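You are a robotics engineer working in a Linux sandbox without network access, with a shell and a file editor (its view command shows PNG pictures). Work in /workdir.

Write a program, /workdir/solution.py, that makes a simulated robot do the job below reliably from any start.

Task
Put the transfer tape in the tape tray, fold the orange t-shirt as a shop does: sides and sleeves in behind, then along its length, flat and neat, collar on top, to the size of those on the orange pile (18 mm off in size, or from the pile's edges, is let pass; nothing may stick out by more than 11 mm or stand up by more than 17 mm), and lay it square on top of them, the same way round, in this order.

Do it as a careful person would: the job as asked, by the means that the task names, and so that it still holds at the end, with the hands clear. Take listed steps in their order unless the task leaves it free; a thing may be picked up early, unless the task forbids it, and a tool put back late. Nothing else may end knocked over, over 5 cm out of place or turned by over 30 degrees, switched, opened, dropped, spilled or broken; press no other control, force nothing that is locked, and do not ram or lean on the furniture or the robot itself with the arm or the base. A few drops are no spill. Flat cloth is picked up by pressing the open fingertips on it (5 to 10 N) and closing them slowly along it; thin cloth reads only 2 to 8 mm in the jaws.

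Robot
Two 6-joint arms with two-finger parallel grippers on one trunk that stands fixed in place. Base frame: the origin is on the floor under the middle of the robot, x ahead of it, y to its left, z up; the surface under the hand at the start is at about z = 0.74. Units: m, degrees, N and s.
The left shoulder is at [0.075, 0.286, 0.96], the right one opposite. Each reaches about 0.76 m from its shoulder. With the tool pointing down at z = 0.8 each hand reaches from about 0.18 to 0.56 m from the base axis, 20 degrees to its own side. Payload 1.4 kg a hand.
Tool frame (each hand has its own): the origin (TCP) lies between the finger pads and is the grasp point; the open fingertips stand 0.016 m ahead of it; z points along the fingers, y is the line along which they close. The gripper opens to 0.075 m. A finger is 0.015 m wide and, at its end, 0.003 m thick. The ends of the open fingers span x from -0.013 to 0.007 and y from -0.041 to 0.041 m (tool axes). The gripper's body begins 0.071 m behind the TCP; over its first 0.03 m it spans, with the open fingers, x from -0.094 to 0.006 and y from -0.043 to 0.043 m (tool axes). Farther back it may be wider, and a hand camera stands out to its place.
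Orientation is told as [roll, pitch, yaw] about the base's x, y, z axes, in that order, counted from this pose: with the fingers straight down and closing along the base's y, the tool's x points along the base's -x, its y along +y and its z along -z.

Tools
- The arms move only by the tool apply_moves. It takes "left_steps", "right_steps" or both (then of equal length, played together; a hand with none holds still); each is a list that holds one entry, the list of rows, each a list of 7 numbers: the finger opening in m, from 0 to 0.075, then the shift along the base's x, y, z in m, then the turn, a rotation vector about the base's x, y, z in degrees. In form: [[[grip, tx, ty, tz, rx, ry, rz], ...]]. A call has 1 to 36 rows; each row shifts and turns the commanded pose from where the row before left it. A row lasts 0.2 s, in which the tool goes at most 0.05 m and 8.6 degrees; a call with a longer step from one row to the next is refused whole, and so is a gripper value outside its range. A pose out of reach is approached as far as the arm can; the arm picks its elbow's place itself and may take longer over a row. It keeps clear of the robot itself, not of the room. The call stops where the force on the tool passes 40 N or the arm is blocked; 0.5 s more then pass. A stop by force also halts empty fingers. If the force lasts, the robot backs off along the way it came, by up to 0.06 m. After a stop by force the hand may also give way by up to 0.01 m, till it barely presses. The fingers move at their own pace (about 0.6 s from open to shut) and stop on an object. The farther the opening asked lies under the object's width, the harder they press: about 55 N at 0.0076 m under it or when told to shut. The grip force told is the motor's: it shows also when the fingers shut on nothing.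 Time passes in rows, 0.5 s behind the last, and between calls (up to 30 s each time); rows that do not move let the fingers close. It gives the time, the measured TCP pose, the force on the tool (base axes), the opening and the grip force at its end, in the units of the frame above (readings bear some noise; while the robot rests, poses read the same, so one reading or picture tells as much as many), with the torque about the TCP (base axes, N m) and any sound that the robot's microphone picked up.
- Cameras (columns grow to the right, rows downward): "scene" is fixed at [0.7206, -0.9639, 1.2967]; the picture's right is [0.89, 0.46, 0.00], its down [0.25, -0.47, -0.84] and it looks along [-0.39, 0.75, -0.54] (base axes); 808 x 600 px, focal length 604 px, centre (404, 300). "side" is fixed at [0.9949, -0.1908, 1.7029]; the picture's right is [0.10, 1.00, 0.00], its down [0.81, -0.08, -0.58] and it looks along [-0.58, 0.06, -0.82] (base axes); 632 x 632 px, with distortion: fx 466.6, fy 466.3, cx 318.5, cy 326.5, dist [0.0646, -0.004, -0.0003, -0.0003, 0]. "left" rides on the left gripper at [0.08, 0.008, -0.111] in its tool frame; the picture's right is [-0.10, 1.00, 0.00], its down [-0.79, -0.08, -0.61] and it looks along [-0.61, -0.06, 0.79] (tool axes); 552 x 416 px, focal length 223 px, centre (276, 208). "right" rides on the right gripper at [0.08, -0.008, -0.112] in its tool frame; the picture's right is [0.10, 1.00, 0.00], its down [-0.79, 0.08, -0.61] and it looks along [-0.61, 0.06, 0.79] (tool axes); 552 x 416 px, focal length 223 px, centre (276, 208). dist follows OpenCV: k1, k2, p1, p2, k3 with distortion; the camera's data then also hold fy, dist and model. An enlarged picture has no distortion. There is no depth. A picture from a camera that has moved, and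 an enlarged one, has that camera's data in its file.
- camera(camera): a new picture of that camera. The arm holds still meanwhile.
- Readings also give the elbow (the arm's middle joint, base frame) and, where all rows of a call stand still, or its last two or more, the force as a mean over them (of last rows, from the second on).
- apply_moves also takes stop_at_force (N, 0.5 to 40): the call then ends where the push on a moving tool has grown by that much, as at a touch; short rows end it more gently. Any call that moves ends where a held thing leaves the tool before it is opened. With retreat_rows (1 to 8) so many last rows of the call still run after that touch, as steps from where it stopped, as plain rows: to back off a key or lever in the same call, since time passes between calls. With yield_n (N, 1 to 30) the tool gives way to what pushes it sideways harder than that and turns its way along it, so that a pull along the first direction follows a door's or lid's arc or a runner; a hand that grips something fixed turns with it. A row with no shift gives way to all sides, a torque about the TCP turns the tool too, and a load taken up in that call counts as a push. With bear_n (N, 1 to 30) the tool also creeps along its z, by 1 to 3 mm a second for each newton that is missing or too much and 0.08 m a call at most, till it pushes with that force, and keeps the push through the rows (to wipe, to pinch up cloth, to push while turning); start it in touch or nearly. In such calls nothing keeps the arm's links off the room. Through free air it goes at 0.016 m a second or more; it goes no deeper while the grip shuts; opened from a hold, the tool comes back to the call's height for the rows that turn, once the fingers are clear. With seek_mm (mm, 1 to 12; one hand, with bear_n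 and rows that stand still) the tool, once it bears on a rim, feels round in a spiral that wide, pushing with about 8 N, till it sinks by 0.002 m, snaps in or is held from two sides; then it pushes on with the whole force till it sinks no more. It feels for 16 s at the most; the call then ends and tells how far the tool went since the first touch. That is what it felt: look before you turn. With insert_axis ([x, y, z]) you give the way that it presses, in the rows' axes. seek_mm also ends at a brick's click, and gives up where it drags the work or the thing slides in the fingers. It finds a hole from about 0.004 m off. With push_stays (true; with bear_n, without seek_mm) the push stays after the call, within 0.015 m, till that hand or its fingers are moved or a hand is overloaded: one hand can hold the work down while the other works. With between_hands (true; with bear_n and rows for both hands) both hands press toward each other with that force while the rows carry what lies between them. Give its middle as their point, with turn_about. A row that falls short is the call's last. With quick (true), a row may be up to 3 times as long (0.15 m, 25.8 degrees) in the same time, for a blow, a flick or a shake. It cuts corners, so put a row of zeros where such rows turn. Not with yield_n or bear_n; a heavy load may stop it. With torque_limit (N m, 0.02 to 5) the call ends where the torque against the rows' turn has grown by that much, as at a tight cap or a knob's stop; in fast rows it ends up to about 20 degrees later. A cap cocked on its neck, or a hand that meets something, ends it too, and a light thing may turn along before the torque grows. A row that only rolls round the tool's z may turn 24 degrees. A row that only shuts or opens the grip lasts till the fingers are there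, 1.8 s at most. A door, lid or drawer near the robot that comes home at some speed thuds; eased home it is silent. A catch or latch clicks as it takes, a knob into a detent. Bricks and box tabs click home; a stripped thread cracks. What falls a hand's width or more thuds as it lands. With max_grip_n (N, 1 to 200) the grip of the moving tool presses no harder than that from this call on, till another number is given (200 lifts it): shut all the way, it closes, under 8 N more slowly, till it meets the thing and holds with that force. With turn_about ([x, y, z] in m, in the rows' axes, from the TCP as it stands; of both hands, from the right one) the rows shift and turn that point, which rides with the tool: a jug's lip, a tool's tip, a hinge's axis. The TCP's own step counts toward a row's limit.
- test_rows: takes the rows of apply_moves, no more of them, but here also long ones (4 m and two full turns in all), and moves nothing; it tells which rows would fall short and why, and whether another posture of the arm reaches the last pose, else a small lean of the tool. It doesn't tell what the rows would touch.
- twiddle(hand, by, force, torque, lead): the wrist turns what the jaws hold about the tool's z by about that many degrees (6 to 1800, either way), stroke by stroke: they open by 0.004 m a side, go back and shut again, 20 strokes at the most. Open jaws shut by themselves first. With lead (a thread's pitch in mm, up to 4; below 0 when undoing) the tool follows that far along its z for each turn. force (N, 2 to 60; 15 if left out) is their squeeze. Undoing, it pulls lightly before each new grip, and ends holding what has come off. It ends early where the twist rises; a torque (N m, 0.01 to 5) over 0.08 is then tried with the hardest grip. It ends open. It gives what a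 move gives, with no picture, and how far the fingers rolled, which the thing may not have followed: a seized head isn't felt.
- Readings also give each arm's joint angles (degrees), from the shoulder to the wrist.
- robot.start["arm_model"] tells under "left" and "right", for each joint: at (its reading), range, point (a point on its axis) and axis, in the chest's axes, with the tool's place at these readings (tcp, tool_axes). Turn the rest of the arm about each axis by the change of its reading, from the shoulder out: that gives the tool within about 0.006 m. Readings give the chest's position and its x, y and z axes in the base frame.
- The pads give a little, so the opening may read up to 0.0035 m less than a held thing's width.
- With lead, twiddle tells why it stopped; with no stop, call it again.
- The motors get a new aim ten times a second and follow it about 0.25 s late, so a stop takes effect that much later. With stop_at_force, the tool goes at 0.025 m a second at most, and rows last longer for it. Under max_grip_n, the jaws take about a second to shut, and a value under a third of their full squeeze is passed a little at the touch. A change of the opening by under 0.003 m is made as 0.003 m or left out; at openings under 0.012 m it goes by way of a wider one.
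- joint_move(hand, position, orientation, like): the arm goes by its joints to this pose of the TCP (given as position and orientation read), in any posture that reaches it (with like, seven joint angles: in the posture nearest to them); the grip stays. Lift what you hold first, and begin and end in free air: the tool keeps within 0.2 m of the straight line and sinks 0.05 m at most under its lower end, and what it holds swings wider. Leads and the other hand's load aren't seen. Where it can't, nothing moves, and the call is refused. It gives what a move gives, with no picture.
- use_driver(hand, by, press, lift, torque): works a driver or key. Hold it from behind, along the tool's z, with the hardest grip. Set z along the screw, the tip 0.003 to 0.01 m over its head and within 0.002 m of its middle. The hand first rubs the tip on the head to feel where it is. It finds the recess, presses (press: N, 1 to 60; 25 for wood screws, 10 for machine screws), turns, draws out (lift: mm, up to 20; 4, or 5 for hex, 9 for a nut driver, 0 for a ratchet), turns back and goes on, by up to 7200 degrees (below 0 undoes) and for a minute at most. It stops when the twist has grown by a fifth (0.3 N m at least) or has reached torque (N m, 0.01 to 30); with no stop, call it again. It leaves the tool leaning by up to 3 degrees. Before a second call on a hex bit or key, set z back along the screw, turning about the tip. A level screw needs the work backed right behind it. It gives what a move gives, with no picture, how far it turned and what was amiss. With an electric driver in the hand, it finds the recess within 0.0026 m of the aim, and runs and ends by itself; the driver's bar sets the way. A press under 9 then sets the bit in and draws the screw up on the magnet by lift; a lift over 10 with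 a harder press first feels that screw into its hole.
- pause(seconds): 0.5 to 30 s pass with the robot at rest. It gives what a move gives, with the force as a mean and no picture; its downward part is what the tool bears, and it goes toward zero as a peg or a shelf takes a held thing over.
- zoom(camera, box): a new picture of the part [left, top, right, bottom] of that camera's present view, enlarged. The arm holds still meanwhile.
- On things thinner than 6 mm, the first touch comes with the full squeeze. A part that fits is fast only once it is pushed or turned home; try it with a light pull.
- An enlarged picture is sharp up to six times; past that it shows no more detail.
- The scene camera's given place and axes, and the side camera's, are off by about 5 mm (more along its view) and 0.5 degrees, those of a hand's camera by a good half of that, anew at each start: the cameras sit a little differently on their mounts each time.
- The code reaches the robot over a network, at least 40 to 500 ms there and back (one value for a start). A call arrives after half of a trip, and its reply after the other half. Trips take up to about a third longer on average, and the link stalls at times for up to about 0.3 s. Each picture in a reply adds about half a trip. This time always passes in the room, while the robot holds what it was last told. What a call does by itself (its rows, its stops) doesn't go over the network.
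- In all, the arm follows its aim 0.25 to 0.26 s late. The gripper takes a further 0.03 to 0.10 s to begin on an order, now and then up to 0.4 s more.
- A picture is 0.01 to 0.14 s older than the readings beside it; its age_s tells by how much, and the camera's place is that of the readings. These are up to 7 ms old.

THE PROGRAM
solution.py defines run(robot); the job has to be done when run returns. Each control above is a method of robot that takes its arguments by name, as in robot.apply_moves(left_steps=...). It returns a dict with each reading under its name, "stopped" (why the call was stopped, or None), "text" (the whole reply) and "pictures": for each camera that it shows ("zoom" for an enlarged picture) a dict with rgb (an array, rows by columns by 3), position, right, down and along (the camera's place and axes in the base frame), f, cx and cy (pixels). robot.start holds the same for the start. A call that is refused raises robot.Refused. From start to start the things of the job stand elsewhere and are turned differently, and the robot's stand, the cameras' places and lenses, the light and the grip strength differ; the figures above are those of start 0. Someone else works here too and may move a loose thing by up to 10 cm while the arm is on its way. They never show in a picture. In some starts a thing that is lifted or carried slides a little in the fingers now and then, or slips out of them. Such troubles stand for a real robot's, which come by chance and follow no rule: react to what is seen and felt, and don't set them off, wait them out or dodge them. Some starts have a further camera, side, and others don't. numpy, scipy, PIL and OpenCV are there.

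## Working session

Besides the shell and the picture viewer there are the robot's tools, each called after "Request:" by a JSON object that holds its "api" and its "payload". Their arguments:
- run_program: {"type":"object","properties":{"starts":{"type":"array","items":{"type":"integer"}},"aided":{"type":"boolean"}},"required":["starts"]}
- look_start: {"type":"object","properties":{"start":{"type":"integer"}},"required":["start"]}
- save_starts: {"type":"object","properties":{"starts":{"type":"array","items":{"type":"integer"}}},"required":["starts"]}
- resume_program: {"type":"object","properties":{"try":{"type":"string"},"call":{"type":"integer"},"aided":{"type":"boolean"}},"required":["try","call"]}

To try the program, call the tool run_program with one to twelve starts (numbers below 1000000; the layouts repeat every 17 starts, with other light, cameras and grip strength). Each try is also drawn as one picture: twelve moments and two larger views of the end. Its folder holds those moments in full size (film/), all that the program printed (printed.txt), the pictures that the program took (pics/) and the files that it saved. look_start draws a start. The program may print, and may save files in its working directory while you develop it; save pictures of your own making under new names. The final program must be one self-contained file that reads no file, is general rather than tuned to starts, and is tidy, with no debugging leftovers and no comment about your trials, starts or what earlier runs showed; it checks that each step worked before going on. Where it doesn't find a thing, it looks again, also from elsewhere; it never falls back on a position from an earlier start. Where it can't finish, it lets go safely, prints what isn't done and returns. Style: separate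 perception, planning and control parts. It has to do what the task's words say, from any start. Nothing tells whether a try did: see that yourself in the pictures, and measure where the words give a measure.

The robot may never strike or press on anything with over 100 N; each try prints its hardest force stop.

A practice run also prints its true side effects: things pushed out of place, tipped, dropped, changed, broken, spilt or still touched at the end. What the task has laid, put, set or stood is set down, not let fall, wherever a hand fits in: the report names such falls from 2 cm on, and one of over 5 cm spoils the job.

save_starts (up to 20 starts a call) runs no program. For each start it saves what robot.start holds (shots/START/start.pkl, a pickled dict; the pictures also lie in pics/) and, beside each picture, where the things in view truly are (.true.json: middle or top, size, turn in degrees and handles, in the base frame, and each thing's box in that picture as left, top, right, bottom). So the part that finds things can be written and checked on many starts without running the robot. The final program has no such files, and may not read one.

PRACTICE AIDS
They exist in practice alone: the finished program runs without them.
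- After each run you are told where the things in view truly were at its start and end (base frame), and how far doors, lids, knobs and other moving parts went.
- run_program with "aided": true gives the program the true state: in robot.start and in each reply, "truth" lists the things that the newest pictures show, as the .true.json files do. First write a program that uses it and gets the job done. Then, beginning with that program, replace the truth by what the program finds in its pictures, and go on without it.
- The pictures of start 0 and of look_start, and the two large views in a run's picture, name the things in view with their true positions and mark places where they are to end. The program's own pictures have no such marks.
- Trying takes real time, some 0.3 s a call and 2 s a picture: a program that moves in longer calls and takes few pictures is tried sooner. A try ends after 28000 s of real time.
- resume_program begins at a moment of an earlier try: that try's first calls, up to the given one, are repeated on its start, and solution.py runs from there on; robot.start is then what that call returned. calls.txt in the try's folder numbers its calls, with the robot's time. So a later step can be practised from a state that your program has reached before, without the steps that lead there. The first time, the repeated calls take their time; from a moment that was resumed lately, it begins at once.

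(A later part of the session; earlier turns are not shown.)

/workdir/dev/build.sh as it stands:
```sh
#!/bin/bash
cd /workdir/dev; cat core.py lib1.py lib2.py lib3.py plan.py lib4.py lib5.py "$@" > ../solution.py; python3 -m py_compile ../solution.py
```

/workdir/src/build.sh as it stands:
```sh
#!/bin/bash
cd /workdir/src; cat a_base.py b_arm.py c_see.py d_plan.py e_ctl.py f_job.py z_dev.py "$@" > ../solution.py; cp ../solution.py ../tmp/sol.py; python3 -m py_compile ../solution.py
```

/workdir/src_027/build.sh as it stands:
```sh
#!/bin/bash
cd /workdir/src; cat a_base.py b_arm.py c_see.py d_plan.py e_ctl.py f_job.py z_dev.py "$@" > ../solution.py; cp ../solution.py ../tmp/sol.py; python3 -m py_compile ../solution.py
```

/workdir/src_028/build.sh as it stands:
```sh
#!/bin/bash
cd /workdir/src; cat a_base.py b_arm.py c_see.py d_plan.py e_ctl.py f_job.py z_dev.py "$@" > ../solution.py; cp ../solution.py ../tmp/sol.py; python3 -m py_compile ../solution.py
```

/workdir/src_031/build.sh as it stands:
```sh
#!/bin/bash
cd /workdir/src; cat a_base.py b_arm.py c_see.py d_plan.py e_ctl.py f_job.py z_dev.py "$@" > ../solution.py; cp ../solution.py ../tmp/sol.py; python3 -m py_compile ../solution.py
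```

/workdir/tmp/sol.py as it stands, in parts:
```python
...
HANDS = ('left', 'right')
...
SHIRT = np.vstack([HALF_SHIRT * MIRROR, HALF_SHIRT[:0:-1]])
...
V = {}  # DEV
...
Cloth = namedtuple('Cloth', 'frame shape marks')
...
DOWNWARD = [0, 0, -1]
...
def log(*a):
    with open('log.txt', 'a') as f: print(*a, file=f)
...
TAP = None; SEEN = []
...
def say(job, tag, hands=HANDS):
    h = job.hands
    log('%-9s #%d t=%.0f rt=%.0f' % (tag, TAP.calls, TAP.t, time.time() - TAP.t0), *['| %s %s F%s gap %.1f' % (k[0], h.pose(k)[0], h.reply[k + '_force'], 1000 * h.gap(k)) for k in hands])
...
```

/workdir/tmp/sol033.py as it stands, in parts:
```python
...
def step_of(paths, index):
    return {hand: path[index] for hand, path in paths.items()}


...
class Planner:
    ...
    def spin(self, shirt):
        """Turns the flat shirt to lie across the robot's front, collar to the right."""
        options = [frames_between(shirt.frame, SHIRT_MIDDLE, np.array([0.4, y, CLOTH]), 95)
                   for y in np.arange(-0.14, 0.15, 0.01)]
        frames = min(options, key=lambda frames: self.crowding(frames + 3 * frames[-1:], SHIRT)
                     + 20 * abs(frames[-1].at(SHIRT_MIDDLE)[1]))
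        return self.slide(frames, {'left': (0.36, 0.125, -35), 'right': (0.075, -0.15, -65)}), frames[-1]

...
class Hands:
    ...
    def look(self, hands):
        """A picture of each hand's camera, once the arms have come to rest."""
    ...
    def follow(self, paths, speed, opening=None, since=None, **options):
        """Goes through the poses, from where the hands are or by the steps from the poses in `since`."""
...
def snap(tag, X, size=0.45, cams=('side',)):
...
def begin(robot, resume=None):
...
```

View /workdir/tmp/m.png

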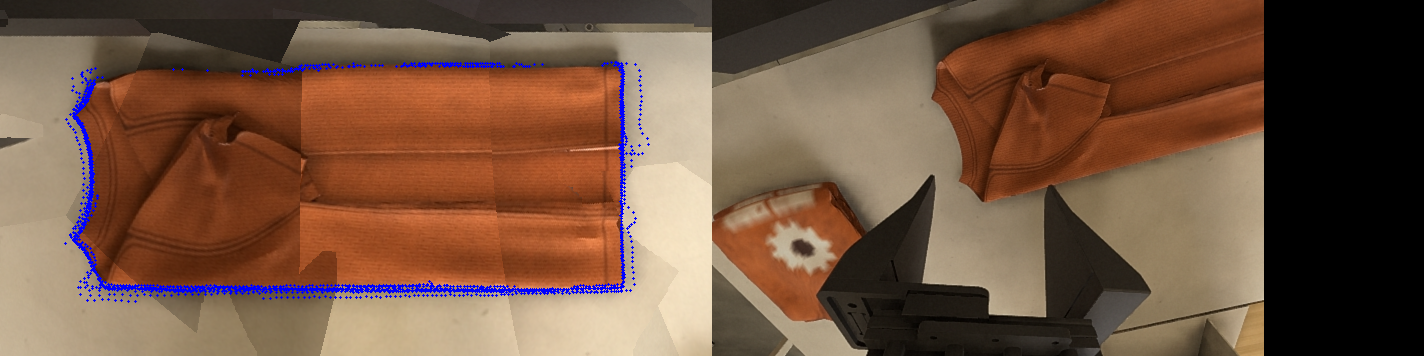

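```bash
cd /workdir/src; cat > x4.py <<'E'
def main(robot):
    V.update(spread=0.006)
    job = begin(robot, '/workdir/runs/033_start344/state_put_tape_away.pkl'); hands = job.hands
    TAP.start.update({k: v for k, v in robot.start.items() if k.startswith(('left_', 'right_'))}); hands.reply = TAP.start
    hands.opening = dict.fromkeys(HANDS, 0.07)
    paths, goal = job.planner.spin(Cloth(job.shirt, SHIRT, None))
    send = hands.send
    def part(rows, **o):
        log(len(rows['left']), np.round(rows['left'][:9], 3)); send({h: r[:7] for h, r in rows.items()}, **o)
    hands.send = part
    say(job, 'before')
    hands.follow(step_of(paths, slice(1, None)), 0.09, since=step_of(paths, 0), bear_n=4, insert_axis=DOWNWARD)
    say(job, 'after'); log(hands.reply['left_orientation'], [p[0] for p in paths['left'][:4]])
    snap('a', [0.45, 0, 0.75], 0.55, ('scene', 'side')); v = hands.look(['left'])
E
./build.sh x4.py
```

```text
(no output)
```

Request:
{"api": "resume_program", "payload": {"try": "033_start344", "call": 106}}

```text
start 344: the program ran to its end; ended at 152 s after 8 calls; force stops 0; side effects: camp tee is still touched; picture: runs/035_start344/film.png
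truly, at the start (base frame, m): transfer tape middle [0.505, -0.285, 0.75], turned -176.0 degrees; tape tray top [0.55, 0.35, 0.744], turned -90.0 degrees; orange t-shirt middle [0.415, -0.042, 0.742], its own corners (two of the hem, then the upper outer ends) [[0.678, -0.219, 0.742], [0.671, 0.145, 0.743], [0.283, 0.229, 0.743], [0.294, -0.319, 0.743]], the middle of its top edge [0.191, -0.047, 0.742], 100% lying open; folded orange t-shirt middle [0.359, -0.536, 0.771], turned -88.0 degrees; folded orange t-shirt middle [0.357, -0.544, 0.75], turned -91.0 degrees
truly, at the end (base frame, m): transfer tape middle [0.545, 0.35, 0.754], turned -77.0 degrees; tape tray top [0.55, 0.35, 0.744], turned -90.0 degrees; orange t-shirt middle [0.447, -0.062, 0.745], its own corners (two of the hem, then the upper outer ends) [[0.7, -0.195, 0.742], [0.615, 0.161, 0.743], [0.338, 0.18, 0.742], [0.418, -0.33, 0.742]], the middle of its top edge [0.25, -0.096, 0.742], 87% lying open; tape tray middle [0.55, 0.35, 0.754], turned -90.0 degrees; folded orange t-shirt middle [0.359, -0.536, 0.771], turned -88.0 degrees; folded orange t-shirt middle [0.357, -0.544, 0.75], turned -91.0 degrees; mailer leaflet middle [0.871, 0.03, 0.873], turned 90.0 degrees
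```

```bash
cd /workdir; ls; ls src tmp dev | head -100; wc -l src/*.py; cat src/build.sh
```

```text
__pycache__
dev
pics
runs
shots
solution.py
src
src_027
src_028
src_031
start0
tmp
dev:
build.sh
cal1.py
core.py
e1.py
e10.py
e11.py
e12.py
e13.py
e14.py
e15.py
e16.py
e17.py
e2.py
e3.py
e4.py
e5.py
e6.py
e7.py
e7b.py
e8.py
e9.py
kin.py
lib1.py
lib2.py
lib3.py
lib4.py
lib5.py
mont.py
ortho_m.py
plan.py
sig.py
sigs.py
tmpl.py
vis.py

src:
a_base.py
b_arm.py
build.sh
c_see.py
d_plan.py
e_ctl.py
ed.py
f_job.py
off.py
x1.py
x2.py
x3.py
x4.py
z_dev.py

tmp:
L.npy
a.jpg
a.py
a2.py
b.py
c.py
corr.pkl
m.png
m0.png
m1.png
m2.png
p1.py
prep.py
show.py
sol.py
sol033.py
sum.sh
t.py
t1.py
t2.py
t3.py
t4.py
t5.py
t6.py
v1.py
v2.py
v3.py
v4.py
w1.py
w2.py
w3.py
w4.py
w5.py
w6.py
w7.py
w8.py
w9.py
  152 src/a_base.py
   85 src/b_arm.py
  468 src/c_see.py
  303 src/d_plan.py
  181 src/e_ctl.py
    4 src/ed.py
  314 src/f_job.py
   46 src/off.py
    7 src/x1.py
   29 src/x2.py
   30 src/x3.py
   14 src/x4.py
   81 src/z_dev.py
 1714 total
#!/bin/bash
cd /workdir/src; cat a_base.py b_arm.py c_see.py d_plan.py e_ctl.py f_job.py z_dev.py "$@" > ../solution.py; cp ../solution.py ../tmp/sol.py; python3 -m py_compile ../solution.py
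```

```bash
cd /workdir/src; cat a_base.py b_arm.py
```

```text
"""Puts the transfer tape in its tray, shop-folds the orange t-shirt and lays it on the pile.

Everything is measured with the two hand cameras.  The arms' own errors are first found
from pictures of the flat shirt, so that all places below are true places in the base frame.
A hand's pose is a pair: the point between its fingertips and the matrix of its tool axes.
"""
from collections import namedtuple
from contextlib import suppress
from itertools import product

import cv2
import numpy as np
from scipy.optimize import least_squares, nnls
from scipy.sparse import diags, kron
from scipy.spatial.transform import Rotation, Slerp

HANDS = ('left', 'right')
SIDE = {'left': 1, 'right': -1}
UP = np.array([0., 0., 1.])
FLAT = np.array([1., 1., 0.])
TABLE = 0.74
CLOTH = TABLE + 0.002

# Half of the flat shirt's outline, from the back of the neck: (toward the hem, sideways).
HALF_SHIRT = np.array([[0, 0], [-0.002, 0.025], [-0.008, 0.045], [-0.017, 0.058], [-0.004, 0.072],
                       [0.029, 0.157], [0.094, 0.273], [0.106, 0.282], [0.204, 0.221],
                       [0.191, 0.184], [0.484, 0.1825]])
COLLAR_POINT, SHOULDER_IN, SHOULDER_OUT, SLEEVE_TOP, SLEEVE_TIP, CUFF_END, ARMPIT, HEM = HALF_SHIRT[3:]
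MIRROR = np.array([1, -1])
SHIRT = np.vstack([HALF_SHIRT * MIRROR, HALF_SHIRT[:0:-1]])
# The corners of a folded shirt: right end of the fold, both ends of the hem, left end of the fold.
DIAGONALS = np.array([[-1, -1], [1, -1], [1, 1], [-1, 1]])
CORNER_RADIUS = 0.14
ROLL_HEIGHT = 0.02
TRAY_HEIGHT = 0.028

V = {}  # DEV
Box = namedtuple('Box', 'frame length width top shape', defaults=[None])


class Trouble(Exception):
    """A step cannot be finished."""


class Mishap(Trouble):
    """A try at a step has failed, but the step may be tried anew."""


# ---------------------------------------------------------------- geometry

def dot(a, b):
    return (a * b).sum(-1)


def length(a):
    return np.linalg.norm(a, axis=-1)


def unit(a):
    return a / np.maximum(length(a), 1e-9)[..., None]


def wrap(degrees):
    return (degrees + 180) % 360 - 180


def heading_of(vector):
    return np.degrees(np.arctan2(vector[..., 1], vector[..., 0]))


def toward(heading):
    return np.array([np.cos(np.radians(heading)), np.sin(np.radians(heading)), 0.])


def at_height(point, z):
    return np.array([point[0], point[1], z])


def turn(rotation_vector):
    return Rotation.from_rotvec(rotation_vector, degrees=True).as_matrix()


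def turn_between(first, second):
    return Rotation.from_matrix(second @ first.T).as_rotvec(degrees=True)


def tool(yaw, lean=0., lean_heading=0.):
    """Tool axes with the fingers closing across `yaw` and leaning toward `lean_heading`."""
    return turn(lean * toward(lean_heading - 90)) @ turn(yaw * UP) @ np.diag([-1., 1., -1.])


def rectangle(back, front, right, left):
    return np.array([[back, right], [front, right], [front, left], [back, left]])


def nearest_side(points, polygon):
    """Signed distance of points from a counterclockwise polygon, and the nearest side's normal."""
    sides = np.roll(polygon, -1, 0) - polygon
    offsets = points[:, None] - polygon
    offsets = offsets - np.clip(dot(offsets, sides) / dot(sides, sides), 0, 1)[..., None] * sides
    nearest = length(offsets).argmin(1)
    offsets = offsets[np.arange(len(points)), nearest]
    normals = unit(sides[nearest, ::-1] * [1, -1])
    return length(offsets) * np.sign(dot(offsets, normals)), normals


def outside(points, box):
    """How far points lie outside a box's footprint; below zero within it."""
    beyond = np.abs(box.frame.local(points)) - np.array([box.length, box.width]) / 2
    return length(np.maximum(beyond, 0)) + np.minimum(beyond.max(-1), 0)


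def rim(polygon, count=12):
    """Points all along a polygon's sides."""
    return np.linspace(polygon, np.roll(polygon, -1, 0), count, endpoint=False).reshape(-1, 2)


def corners_of(shape):
    """The points of a shape that lie farthest toward its four corners, in the order of DIAGONALS."""
    return shape[(shape @ DIAGONALS.T).argmax(0)]


def shoulder_at(v):
    return np.array([np.interp(abs(v), HALF_SHIRT[:8, 1], HALF_SHIRT[:8, 0]), v])


def folded_outline(right=None, left=None):
    """The shirt's outline with its sides folded in at these distances from its middle."""
    def half(fold):
        return HALF_SHIRT if fold is None else np.vstack([HALF_SHIRT[:5], shoulder_at(fold), [HEM[0], fold]])

    return np.vstack([half(right) * MIRROR, half(left)[:0:-1]])


class Frame:
    """A place on the table, with `along` in its heading and `across` to the left of that."""

    def __init__(self, origin, heading):
        self.origin, self.heading = at_height(origin, CLOTH), float(heading)
        self.along, self.across = toward(heading), toward(heading + 90)
        self.axes = np.array([self.along, self.across])

    def at(self, u, v=0.):
        return self.origin + u * self.along + v * self.across

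    def world(self, points):
        return self.origin + np.asarray(points) @ self.axes

    def local(self, points):
        return (points - self.origin) @ self.axes.T


# ---------------------------------------------------------------- the arms' build

FINGERTIP = np.array([-0.002, 0, 0.016])
WRIST = np.array([-0.044, 0, -0.166]) - FINGERTIP
CAMERA = np.array([0.08, 0, -0.112]) - FINGERTIP
UPPER_ARM, FOREARM, WRIST_LINK, SHOULDER_OFFSET = 0.2636, 0.2525, 0.074, 0.02
HAND_BALLS = np.array([[-0.02, 0, -0.035], [-0.075, 0.028, -0.088], [-0.075, -0.028, -0.088],
                       [-0.015, 0.028, -0.088], [-0.015, -0.028, -0.088], [-0.044, 0, -0.13],
                       [0.08, 0, -0.115], [0.035, 0, -0.13]]) - FINGERTIP
BALL_RADII = np.array([0.025, 0.025, 0.025, 0.025, 0.025, 0.033, 0.023, 0.012,
                       0.036, 0.04, 0.04, 0.035, 0.035, 0.04])
# An arm's errors: joint zeros and sag (degrees), camera shift (mm), camera turn (degrees), base shift (mm).
USUAL_ERRORS = np.array([0, -2.7, 1.8, 0, 0, 0, 0, 1.2, -2, 5.5, 2, 5, 0, -2, 1.5, 0, 0, 0, 0, 0, -6.])
ERROR_SPREAD = np.array([0.5, 1.5, 1.5, 5, 2, 3, 1, 1, 1, 2, 2, 3, 3, 3, 3, 0.4, 0.4, 0.4, 25, 3, 5])


class Arm:
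    """One arm's geometry, and the errors between its readings and its true poses."""

    def __init__(self, base):
        self.base = base
        self.errors = USUAL_ERRORS

    def joints(self, tips, axes):
        """Points and axes of the six joints, for a stack of poses."""
        fingers = axes[..., 2]
        wrist = tips + axes @ WRIST
        out = unit((wrist - self.base) * FLAT)
        hinge = np.cross(UP, out)
        swivel = unit(np.cross(hinge, fingers))
        knuckle = wrist - WRIST_LINK * np.cross(swivel, hinge)
        shoulder = self.base + SHOULDER_OFFSET * out
        span = np.clip(length(knuckle - shoulder), 0.03, UPPER_ARM + FOREARM - 1e-3)[:, None]
        line = unit(knuckle - shoulder)
        foot = (UPPER_ARM ** 2 - FOREARM ** 2 + span ** 2) / (2 * span)
        elbow = shoulder + foot * line + np.sqrt(UPPER_ARM ** 2 - foot ** 2) * np.cross(line, hinge)
        return (np.stack([self.base + 0 * out, shoulder, elbow, knuckle, wrist, wrist], 1),
                np.stack([UP + 0 * out, hinge, hinge, hinge, swivel, fingers], 1))

    def posture(self, tips, axes):
        """How far poses go beyond the arm's range (about degrees), and balls that enclose it."""
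        points, pivots = self.joints(tips, axes)
        _, shoulder, elbow, knuckle, wrist, _ = points.transpose(1, 0, 2)
        hinge, swivel, fingers = pivots[:, 1], pivots[:, 4], pivots[:, 5]

        def angle(first, second, about):
            return np.degrees(np.arctan2(dot(np.cross(first, second), about), dot(first, second)))

        span = length(knuckle - shoulder - self.errors[18:] / 1000)
        beyond = np.c_[500 * (span - 0.492), 500 * (0.12 - span),
                       np.abs(angle(knuckle - elbow, wrist - knuckle, hinge) - 13.9 - self.errors[3]) - 82,
                       np.abs(np.degrees(np.arcsin(dot(fingers, hinge)))) - 75,
                       np.abs(angle(swivel, axes[..., 0], fingers)) - 110]
        hand = tips[:, None] + np.einsum('kij,bj->kbi', axes, HAND_BALLS)
        links = np.stack([wrist, wrist - 0.068 * swivel, knuckle, 0.7 * knuckle + 0.3 * elbow,
                          0.35 * knuckle + 0.65 * elbow, elbow], 1)
        return beyond, np.concatenate([hand, links], 1)

    def chain(self, reading):
        """The joints' points and axes at a read pose, and how the hand's weight loads them."""
        tip, axes = reading
        points, pivots = (part[0] for part in self.joints(tip[None], axes[None]))
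        return points, pivots, dot(pivots, np.cross(tip - 0.116 * axes[:, 2] - points, -UP)) / 0.3

    def true_pose(self, reading):
        rotation, shift = displacement(self.chain(reading), self.errors)
        return rotation @ reading[0] + shift, rotation @ reading[1]

    def reading_for(self, pose):
        reading = pose
        for _ in range(4):
            rotation, shift = displacement(self.chain(reading), self.errors)
            reading = (pose[0] - shift) @ rotation, rotation.T @ pose[1]
        return reading


def displacement(chain, errors):
    """The rotation and shift that lead from the hand as it is read to the true one."""
    points, pivots, loads = chain
    rotation, shift = np.eye(3), errors[18:] / 1000
    for point, step in zip(points, turn(pivots * (errors[:6] + loads * errors[6:12])[:, None])):
        rotation, shift = rotation @ step, shift + rotation @ (point - step @ point)
    return rotation, shift
```

```bash
cd /workdir/src; cat c_see.py
```

```text
# ---------------------------------------------------------------- perception

CELL = 0.004
MAP_CORNER = np.array([0.08, -0.84])
MAP_SHAPE = (172, 400)
MAP_POINTS = MAP_CORNER + CELL * np.indices(MAP_SHAPE).transpose(1, 2, 0)
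FINGER_END = np.array([0.0075, 0.0015, 0.016])
FINGER_HULL = np.array([[0.007, -0.003, 0.021], [0.007, 0.006, 0.021], [0.007, 0.023, -0.04], [0.007, 0.023, -0.071],
                        [0.007, -0.003, -0.071], [-0.016, -0.003, 0.016], [-0.05, -0.003, -0.06]])
BODY_HULL = np.array(list(product((-0.094, 0.008), (-0.05, 0.05), (-0.06, -0.11))))

Outline = namedtuple('Outline', 'points normals')
Line = namedtuple('Line', 'point normal')
Cloth = namedtuple('Cloth', 'frame shape marks')


def sample(image, pixels, outside=0.):
    pixels = pixels.astype(np.float32) - 0.5
    return cv2.remap(image, pixels[..., 0], pixels[..., 1], cv2.INTER_LINEAR,
                     borderMode=cv2.BORDER_CONSTANT, borderValue=outside)


def blobs(mask, least):
    contours = cv2.findContours(mask.astype(np.uint8), cv2.RETR_EXTERNAL, cv2.CHAIN_APPROX_NONE)[0]
    return [contour[:, 0] for contour in contours if cv2.contourArea(contour) >= least]


def opened(mask, size):
    return cv2.morphologyEx(mask.astype(np.uint8), cv2.MORPH_OPEN, np.ones((size, size))) > 0


class View:
    """One picture of a hand camera, sorted by colour, with the pose that the hand read."""

    def __init__(self, picture, arm, reading, gap):
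        self.arm, self.reading, self.gap = arm, reading, gap
        self.chain = arm.chain(reading)
        self.focal, self.centre = picture['f'], np.array([picture['cx'], picture['cy']])
        self.given_place = np.array(picture['position'], float)
        self.given_axes = Rotation.from_matrix(
            np.c_[picture['right'], picture['down'], picture['along']]).as_matrix()
        smooth = cv2.GaussianBlur(picture['rgb'].astype(np.float32), (0, 0), 0.7)
        red, self.green, blue = (np.ascontiguousarray(smooth[..., i]) for i in range(3))
        white, free = np.percentile(red, 90), ~self.gripper(red.shape)
        # Where a bright picture clips the red, the hue of green and blue stands in for it.
        self.red = np.maximum(red, (red > 240) * (3.3 * self.green - 2.7 * blue))
        self.redness = np.where(free, (self.red - self.green) / (self.red + self.green + 8), np.nan)
        yellowness = (self.green - blue) / (self.green + blue + 8)
        self.orange = opened((self.redness > 0.22) & (self.red > 0.28 * white), 3)
        self.pale = (np.abs(self.redness) < 0.13) & (np.abs(yellowness) < 0.2) & (self.green > 0.42 * white)
        self.dark = smooth.max(-1) < 0.36 * white
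        self.azure = (blue - red) / (blue + red + 20) > 0.13
        self.edge, self.edge_normals = self.cloth_edge()

    def hand_pixels(self, points, errors):
        """Where points that are given in the tool frame show."""
        return self.pixels(self.reading[0] + (points - FINGERTIP) @ self.reading[1].T, self.mounted(errors))

    def gripper(self, size):
        """The part of the picture that the hand itself covers."""
        mask, finger = np.zeros(size, np.uint8), FINGER_HULL + [0, self.gap / 2, 0]
        for part in (finger, finger * [1, -1, 1], BODY_HULL):
            cv2.fillPoly(mask, [cv2.convexHull(self.hand_pixels(part, self.arm.errors).astype(np.int32))], 1)
        return mask > 0

    def mounted(self, errors):
        """The camera's place and axes on the hand as it was read."""
        return self.given_place + self.given_axes @ errors[12:15] / 1000, self.given_axes @ turn(errors[15:18])

    def camera(self, errors=None):
        errors = self.arm.errors if errors is None else errors
        place, axes = self.mounted(errors)
        rotation, shift = displacement(self.chain, errors)
        return rotation @ place + shift, rotation @ axes

    def ground(self, pixels, z, errors=None):
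        """Where the pixels' rays come down to the height z."""
        place, axes = self.camera(errors)
        rays = np.c_[(pixels - self.centre) / self.focal, np.ones(len(pixels))] @ axes.T
        return place + rays * ((z - place[2]) / np.minimum(rays[:, 2], -0.05))[:, None]

    def pixels(self, points, camera=None):
        place, axes = camera or self.camera()
        seen = (points - place) @ axes
        return np.where(seen[..., 2:] > 0.02,
                        self.centre + self.focal * seen[..., :2] / np.maximum(seen[..., 2:], 0.02), -99.)

    def shows(self, image, points):
        """What a mask or channel of the picture holds at a grid of points."""
        return sample(image.astype(np.float32), self.pixels(points))

    def cloth_edge(self):
        """Subpixel points where orange cloth borders on something pale, with outward normals."""
        pixels = np.vstack(blobs(self.orange, 200) + [np.full((1, 2), -9)])[::2, None] + 0.5
        soft = cv2.GaussianBlur(self.orange.astype(np.float32), (0, 0), 2)
        slopes = [sample(cv2.Sobel(soft, cv2.CV_32F, *order), pixels) for order in ((1, 0), (0, 1))]
        normals = -unit(np.dstack(slopes))
        probes = pixels + np.linspace(-3, 4, 15)[:, None] * normals
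        redness, green = sample(self.redness, probes, np.nan), sample(self.green, probes)
        step = redness[:, 0] - redness[:, -1]
        good = (step > 0.15) & (green[:, -1] > 1.15 * green[:, 0]) & np.isfinite(redness).all(1)
        share = np.clip((redness[good] - redness[good, -1:]) / step[good, None], 0, 1).mean(1)
        return pixels[good, 0] + (7.5 * share - 3)[:, None] * normals[good, 0], normals[good, 0]

    def outline(self, z, errors=None):
        """The cloth's edge at the height z, and the distance that one pixel across it spans."""
        points = self.ground(self.edge, z, errors)
        tangents = self.ground(self.edge + self.edge_normals[:, ::-1] * [1, -1], z, errors) - points
        outward = self.ground(self.edge + self.edge_normals, z, errors) - points
        normals = unit(np.cross(tangents, UP))
        spans = dot(normals, outward)
        return Outline(points, normals * np.sign(spans)[:, None]), np.abs(spans)


def finger_end_pixels(view, errors):
    return view.hand_pixels((FINGER_END + [0, view.gap / 2, 0]) * [[1, -1, 1], [1, 1, 1]], errors)


def find_finger_ends(views):
    """Where one hand's fingertips show: they alone are dark in all of its pictures."""
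    brightest = np.max([view.red for view in views], 0)
    steps = np.arange(-18, 18, 0.25)
    ends = []
    for expected in finger_end_pixels(views[0], USUAL_ERRORS):
        window = sample(brightest, expected + np.dstack(np.meshgrid(steps, steps)))
        labels = cv2.connectedComponents(opened(window < np.percentile(window, [3, 80]).mean(), 5).astype(np.uint8))[1]
        rows, columns = np.nonzero(labels == labels[-1, window[-1].argmin()])
        ends.append(expected + [steps[columns[rows < rows.min() + 8]].mean(), steps[rows.min()]])
    return np.array(ends)


def calibrate(views, shirt):
    """Fits both arms' errors and the flat shirt's place to the pictures; gives the place and misfit."""
    size = len(ERROR_SPREAD)
    arms = {hand: views[hand][0].arm for hand in HANDS}
    ends = {hand: find_finger_ends(views[hand]) for hand in HANDS}
    homes = {hand: arm.base + [0.29, 0, -0.12] for hand, arm in arms.items()}
    home_chains = {hand: arm.chain((homes[hand], tool(0))) for hand, arm in arms.items()}

    def unpack(x):
        errors = {hand: USUAL_ERRORS + x[i * size:(i + 1) * size] * ERROR_SPREAD for i, hand in enumerate(HANDS)}
        return errors, Frame(shirt.at(*x[-3:-1] / 100), shirt.heading + x[-1])

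    def matches(x, reach):
        errors, frame = unpack(x)
        for hand in HANDS:
            for view in views[hand]:
                outline, spans = view.outline(CLOTH, errors[hand])
                local = frame.local(outline.points)
                distances, normals = nearest_side(local, SHIRT)
                good = (np.abs(distances) < reach) & (dot(normals @ frame.axes, outline.normals) > 0.85)
                good &= spans < 0.006
                if good.sum() > 10:
                    yield (hand, view, view.edge[good], normals[good],
                           dot(local, normals)[good] - distances[good], spans[good])

    def misfits(x, pairs):
        errors, frame = unpack(x)
        return [(dot(frame.local(view.ground(edge, CLOTH, errors[hand])), normals) - offsets) / spans
                for hand, view, edge, normals, offsets, spans in pairs]

    def costs(x, pairs, scale):
        errors, edges = unpack(x)[0], np.concatenate(misfits(x, pairs))
        parts = [np.sign(edges) * scale * np.sqrt(np.log1p((edges / scale) ** 2)) / 4, x[:-3]]
        for hand in HANDS:
            rotation, shift = displacement(home_chains[hand], errors[hand])
            parts.append((rotation @ homes[hand] + shift - homes[hand]) / 0.002)
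            parts.append((finger_end_pixels(views[hand][0], errors[hand]) - ends[hand]).ravel() / 0.7)
        return np.concatenate(parts)

    x = np.zeros(2 * size + 3)
    for reach in (0.08, 0.05, 0.03, 0.018, 0.01, 0.007, 0.007):
        pairs = list(matches(x, reach))
        if any(sum(pair[0] == hand for pair in pairs) < 4 for hand in HANDS):
            raise Trouble('too little of the flat shirt is in view')
        x = least_squares(costs, x, args=(pairs, 250 * reach), method='lm', x_scale=1., ftol=1e-3, max_nfev=400).x
    errors, frame = unpack(x)
    for hand in HANDS:
        arms[hand].errors = errors[hand]
    return frame, [np.sqrt(np.mean(misfit ** 2)) for misfit in misfits(x, pairs)]


def map_at(z):
    return np.dstack([MAP_POINTS, np.full(MAP_SHAPE, z)])


def cloth_map(views, z, pile=None):
    """The table's map with 1 where cloth shows, -1 where the table does and 0 where neither."""
    votes = 0
    for view in views:
        near = length(MAP_POINTS - view.camera()[0][:2]) < 1.8 * (view.camera()[0][2] - z)
        votes = votes + near * (view.shows(view.orange, map_at(z)) - view.shows(view.pale, map_at(z)))
    if pile:
        votes[outside(map_at(z), pile) < 0.015] = 0
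    return np.clip(votes, -1, 1).astype(np.float32)


def match_shape(votes, shape, headings):
    """Where a polygon fits the cloth's map best: its frame, and the share of it that agrees."""
    middle = (shape.min(0) + shape.max(0)) / 2
    half = int(length(shape - middle).max() / CELL) + 8
    padded = np.pad(votes, half)
    best = (-np.inf, None)
    for heading in headings:
        corners = Frame([0, 0], heading).world(shape - middle)[:, 1::-1] / CELL + half
        inside = cv2.fillPoly(np.zeros((2 * half + 1,) * 2, np.float32), [np.round(8 * corners).astype(np.int32)],
                              1, shift=3)
        stencil = 2 * inside - cv2.dilate(inside, np.ones((13, 13)))
        scores = cv2.matchTemplate(padded, stencil, cv2.TM_CCORR) / np.abs(stencil).sum()
        if scores.max() > best[0]:
            centre = Frame(MAP_POINTS[np.unravel_index(scores.argmax(), scores.shape)], heading)
            best = (scores.max(), Frame(centre.at(*-middle), heading))
    return best[::-1]


def outline_of(views, z, pile=None):
    """The cloth's edge from all views, without the coarsely seen parts and the pile's edge."""
    points, normals = [], []
    for view in views:
        outline, spans = view.outline(z)
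        good = spans < 0.0035
        if pile:
            good &= (outside(view.ground(view.edge, (TABLE + pile.top) / 2), pile) > 0.025) | (
                dot(unit(outline.points - pile.frame.origin), outline.normals) < 0)
        points.append(outline.points[good])
        normals.append(outline.normals[good])
    return Outline(np.vstack(points), np.vstack(normals))


def fit_side(outline, frame, start, end, reach=0.03):
    """The straight piece of the outline near a counterclockwise side, both in the frame's terms."""
    start, end = np.asarray(start, float), np.asarray(end, float)
    along, middle, half = unit(end - start), (start + end) / 2, length(end - start) / 2
    normal = along[::-1] * [1, -1]
    local = frame.local(outline.points) - middle
    s, offsets = local @ along, local @ normal
    near = (np.abs(s) < half) & (np.abs(offsets) < reach) & (outline.normals @ frame.axes.T @ normal > 0.8)
    if near.sum() < 8 or np.ptp(s[near]) < 0.6 * half:
        raise Trouble('an edge of the cloth is not where it should be')
    s, offsets = s[near], offsets[near]
    slope, offset = least_squares(lambda x: x[0] * s + x[1] - offsets, [0, np.median(offsets)],
                                  loss='cauchy', f_scale=0.002).x
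    return Line(middle + offset * normal, unit(normal - slope * along))


def crossing(first, second):
    return np.linalg.solve([first.normal, second.normal],
                           [first.normal @ first.point, second.normal @ second.point])


def fit_shape(outline, frame, shape):
    """Refines a polygon's frame so that it lies on the outline."""
    for reach in (0.03, 0.02, 0.012, 0.012):
        local = frame.local(outline.points)
        distances, normals = nearest_side(local, shape)
        good = (np.abs(distances) < reach) & (dot(normals @ frame.axes, outline.normals) > 0.85)
        if good.sum() < 30:
            raise Trouble('too little of the cloth is in view')
        slopes = np.c_[normals, dot(normals, local[:, ::-1] * [-1, 1])][good]
        u, v, angle = np.linalg.lstsq(slopes, distances[good], rcond=None)[0]
        frame = Frame(frame.at(u, v), frame.heading + np.degrees(angle))
    return frame


def find_tape(views):
    """The middle of the blue roll, from the view that shows it largest."""
    found = []
    for view in views:
        for blob in blobs(cv2.dilate(opened(view.azure, 2).astype(np.uint8), np.ones((3, 3))), 60):
            if (blob.min(0) < 2).any() or (blob.max(0) > 2 * view.centre - 3).any():
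                continue
            hull = view.ground(cv2.convexHull(blob)[:, 0] + 0.5, TABLE + ROLL_HEIGHT / 2)
            centre, sides, _ = cv2.minAreaRect(hull[:, :2].astype(np.float32))
            if 0.1 < centre[0] < 0.75 and abs(centre[1]) < 0.8 and min(sides) > 0.02 and 0.045 < max(sides) < 0.085:
                found.append((cv2.contourArea(blob), at_height(centre, TABLE)))
    return max(found, key=lambda item: item[0])[1] if found else None


def find_tray(views):
    """The dark tray that stands free on the table."""
    found = []
    for view in views:
        dark, pale = (view.shows(mask, map_at(TABLE + TRAY_HEIGHT / 2)) > 0.5 for mask in (view.dark, view.pale))
        for blob in blobs(opened(dark, 3), 0.007 / CELL ** 2):
            hull = cv2.convexHull(blob)
            inside = cv2.fillPoly(np.zeros(MAP_SHAPE, np.uint8), [hull], 1)
            ring = cv2.dilate(inside, np.ones((15, 15))) > cv2.dilate(inside, np.ones((7, 7)))
            corners = MAP_CORNER + CELL * cv2.boxPoints(cv2.minAreaRect(hull))[:, ::-1]
            short, long = sorted([corners[1] - corners[0], corners[2] - corners[1]], key=length)
            filled = cv2.contourArea(blob) * CELL ** 2 / (length(short) * length(long))
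            if pale[ring].mean() > 0.6 and filled > 0.8 and 0.1 < length(short) < 0.14 and 0.115 < length(long) < 0.16:
                found.append((length(corners.mean(0) - view.camera()[0][:2]),
                              Box(Frame(corners.mean(0), heading_of(long)), length(long), length(short),
                                  TABLE + TRAY_HEIGHT)))
    return min(found, key=lambda item: item[0])[1] if found else None


def tray_is_under(view, tray):
    """Whether no table shows within the tray's rim, in a picture taken over it."""
    edge = tray.frame.world(rim(rectangle(-1, 1, -1, 1) * [tray.length / 2 - 0.016, tray.width / 2 - 0.016]))
    return view.shows(view.pale, edge[None] + TRAY_HEIGHT / 2 * UP).mean() < 0.15


def find_other_cloth(views, shirt):
    """The middle of the largest orange thing beside the flat shirt."""
    votes = cloth_map(views, TABLE + 0.03)
    votes[nearest_side(shirt.local(map_at(CLOTH).reshape(-1, 3)), SHIRT)[0].reshape(MAP_SHAPE) < 0.035] = 0
    found = blobs(opened(votes > 0.5, 5), 0.012 / CELL ** 2)
    if found:
        return at_height(MAP_CORNER + CELL * np.array(cv2.minAreaRect(max(found, key=cv2.contourArea))[0])[::-1], TABLE)
    return None


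def find_hub(views, near, heights):
    """The dark hub of the printed gear, at the height where the views agree on it best."""
    sightings = []
    for view in views:
        islands = []
        contours, nesting = cv2.findContours(view.pale.astype(np.uint8), cv2.RETR_CCOMP, cv2.CHAIN_APPROX_NONE)
        for contour, links in zip(contours, nesting[0]):
            if links[3] >= 0 and cv2.contourArea(contour) > 40:
                centre, sides, _ = cv2.minAreaRect(view.ground(contour[:, 0] + 0.5, np.mean(heights))[:, :2].astype(np.float32))
                pixel = view.pixels(at_height(centre, np.mean(heights))[None])
                if 0.02 < min(sides) and max(sides) < 0.05 and sample(view.red, pixel[None]) < 0.6 * np.median(view.red[view.orange]):
                    islands.append((length(centre - near[:2]), pixel))
        if islands and min(islands)[0] < 0.12:
            sightings.append((view, min(islands)[1]))
    if len(sightings) < min(2, len(heights)):
        raise Trouble('the print is not to be seen')
    places = np.array([[view.ground(pixel, z)[0] for view, pixel in sightings] for z in heights])
    return places[places.std(1).sum(1).argmin()].mean(0)


def silhouette(views, inner, z):
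    """The outline of the piece of cloth round a point, as all views leave it at the height z."""
    steps = np.arange(-0.3, 0.3, 0.001)
    grid = at_height(inner, z) + np.dstack([*np.meshgrid(steps, steps), np.zeros((len(steps),) * 2)])

    def piece(mask):
        return next((blob for blob in blobs(mask, 10000)
                     if cv2.pointPolygonTest(cv2.convexHull(blob), (len(steps) // 2,) * 2, False) > 0), None)

    cloth = bare = np.zeros(grid.shape[:2], bool)
    for view in views:
        place = view.camera()[0]
        orange, within = view.shows(view.orange, grid) > 0.5, np.zeros(cloth.shape, np.uint8)
        blob = piece(orange)
        if blob is not None and cv2.contourArea(blob) > 0.75 * cv2.contourArea(cv2.convexHull(blob)):
            within = cv2.erode(cv2.fillPoly(within, [cv2.convexHull(blob)], 1), np.ones((13, 13)))
        steep = length((grid - place) * FLAT) < 1.3 * (place[2] - z)
        pale = view.shows(view.pale, grid) > 0.5
        cloth, bare = cloth | orange | (pale & (within > 0)), bare | (steep & pale & (within == 0))
    blob = piece(opened(cloth & ~bare, 7))
    if blob is None:
        raise Trouble('the cloth is not where it should be')
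    columns, rows = blob.T
    points = grid[rows, columns]
    normals = unit(np.cross(UP, np.roll(points, -4, 0) - np.roll(points, 4, 0)))
    sure = cv2.dilate(bare.astype(np.uint8), np.ones((9, 9)))[rows, columns] > 0
    return Outline(points[sure], normals[sure])


def edge_before(outline, frame, v):
    """How far along a frame the cloth begins at a distance v across it."""
    local = frame.local(outline.points)
    near = (np.abs(local[:, 1] - v) < 0.005) & (outline.normals @ frame.along < -0.3)
    if near.sum() < 3:
        raise Trouble('an edge of the cloth is not in view')
    return np.percentile(local[near, 0], 70)


def box_round(outline, collar, top):
    """The box round a folded shirt whose collar lies roughly in the given heading."""
    hull = outline.points[cv2.convexHull(outline.points[:, :2].astype(np.float32), returnPoints=False)[:, 0]]
    centre, _, angle = cv2.minAreaRect(hull[:, :2].astype(np.float32))
    heading = min(angle + np.arange(4) * 90, key=lambda heading: abs(wrap(heading - collar)))
    steps = np.linspace(-0.07, 0.07, 9)
    for _ in range(3):
        frame = Frame(centre, wrap(heading))
        edge = rim(frame.local(hull), 40)
        edge = edge[edge[:, 0].argsort()]
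        sides = [np.interp(steps, *edge[edge[:, 1] * sign > 0.05].T) for sign in (1, -1)]
        heading += np.degrees(np.polyfit(steps, np.mean(sides, 0), 1)[0])
    low, high = frame.local(hull).min(0), frame.local(hull).max(0)
    frame = Frame(frame.at(*(low + high) / 2), frame.heading)
    box = Box(frame, *(high - low), top, frame.local(hull))
    if not (0.17 < box.width < 0.27 and 0.19 < box.length < 0.29):
        raise Trouble('the cloth has not the size of a folded shirt')
    return box


def find_pile(views, near):
    """The top shirt of the pile, whose collar lies on the far side from the print, and the print's hub."""
    hub = find_hub(views, near, TABLE + np.arange(0.015, 0.08, 0.001))
    outline = silhouette(views, hub, hub[2] - 0.003)
    centre = cv2.minAreaRect(outline.points[:, :2].astype(np.float32))[0]
    return box_round(outline, heading_of(centre - hub[:2]), hub[2]), hub


def find_packet(views, expected):
    """The folded shirt on the table."""
    return box_round(silhouette(views, expected.origin, TABLE + 0.008), expected.heading, TABLE + 0.025)


def find_on_pile(views, packet, pile):
    """The folded shirt's frame and corners, from what it adds to the pile's outline."""
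    points = silhouette(views, pile.frame.origin, pile.top + 0.006).points
    directions = np.array([toward(heading) for heading in range(0, 360, 5)]).T
    seen, bare = (points @ directions).max(0), (pile.frame.world(pile.shape) @ directions).max(0)

    def placed(x):
        return Frame(pile.frame.at(*x[:2]), pile.frame.heading + np.degrees(x[2] / CORNER_RADIUS))

    def misfits(x):
        return np.r_[np.maximum((placed(x).world(packet.shape) @ directions).max(0) + x[3], bare) - seen, 3 * x[3]]

    best = min((least_squares(misfits, guess + (0,), loss='soft_l1', f_scale=0.003, max_nfev=25)
                for guess in product((-0.015, 0.015), repeat=3)), key=lambda fit: fit.cost)
    log('   on pile misfit %.1f grown %.1f' % (1000 * np.sqrt(np.mean(best.fun ** 2)), 1000 * best.x[3]))  # DEV
    if np.sqrt(np.mean(best.fun ** 2)) > 0.012:
        raise Trouble('the shirt on the pile has lost its shape')
    frame = placed(best.x)
    outermost = frame.world(corners_of(frame.local(points)))
    in_sight = nearest_side(pile.frame.local(outermost), pile.shape)[0] > 0.004
    return frame, np.where(in_sight[:, None], outermost, frame.world(corners_of(packet.shape)))


def lies_at(views, frame, shape, pile):
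    """Whether the pictures bear out that cloth of this shape lies in the frame."""
    votes = cloth_map(views, CLOTH + 0.004)
    points, votes = map_at(CLOTH)[votes != 0], votes[votes != 0]
    beyond = nearest_side(frame.local(points), shape)[0]
    telling = (np.abs(np.abs(beyond) - 0.035) < 0.015) & (outside(points, pile) > 0.06)
    log('   lies_at', (votes * beyond > 0)[telling].sum(), telling.sum())  # DEV
    return (votes * beyond > 0)[telling].sum() <= 0.15 * telling.sum()


def measure_open_side(shirt, outline, half):
    """With one side folded in: that fold, the free corner of the hem, and the free cuff from the sleeve's tip."""
    near = fit_side(outline, shirt, (0.45, half), (0.05, half))
    side, hem, cuff, top = (fit_side(outline, shirt, start * MIRROR, end * MIRROR) for start, end in (
        (ARMPIT + [0.14, 0], HEM), (HEM, HEM * [1, 0]), (SLEEVE_TIP, CUFF_END), (SHOULDER_OUT, SLEEVE_TOP)))
    fold = Frame(shirt.at(*near.point), shirt.heading + heading_of(near.normal) - 90)
    return (Frame(fold.at(-near.point[0]), fold.heading), shirt.at(*crossing(side, hem)),
            Frame(shirt.at(*crossing(cuff, top)), shirt.heading + heading_of(cuff.normal) + 90))


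def measure_strip(shirt, outline, half):
    """With both sides in: the frame midway between the folds, the width, and the shoulders' edges by the folds."""
    left = fit_side(outline, shirt, (0.46, half), (0.04, half))
    right = fit_side(outline, shirt, (0.04, -half), (0.46, -half))
    middle = Frame(shirt.at(*(left.point + right.point) / 2), shirt.heading + heading_of(left.normal - right.normal) - 90)
    strip, shoulders = Frame(middle.at(-0.25), middle.heading), {}
    for hand, side in SIDE.items():
        ends = [(0.03, side * half), (0.09, side * half)][::-side]
        v = fit_side(outline, strip, *ends, 0.04).point[1] - side * V['inset']
        shoulders[hand] = np.array([edge_before(outline, strip, v), v])
    log('   taper %.1f' % wrap(heading_of(left.normal) - heading_of(-right.normal)))  # DEV
    return strip, left.point[1] - right.point[1], shoulders


def find_hem(outline, strip, width):
    """The middle of the hem, after the strip was lifted by its shoulders."""
    hem = fit_side(outline, strip, (0.22, -0.08), (0.22, 0.08), 0.08)
    end = hem.point[0]
    right = fit_side(outline, strip, (end - 0.08, -width / 2), (end - 0.005, -width / 2), 0.04)
    corner = Frame(strip.at(*crossing(hem, right)), strip.heading + heading_of(hem.normal))
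    return Frame(corner.at(0, width / 2), corner.heading)
```

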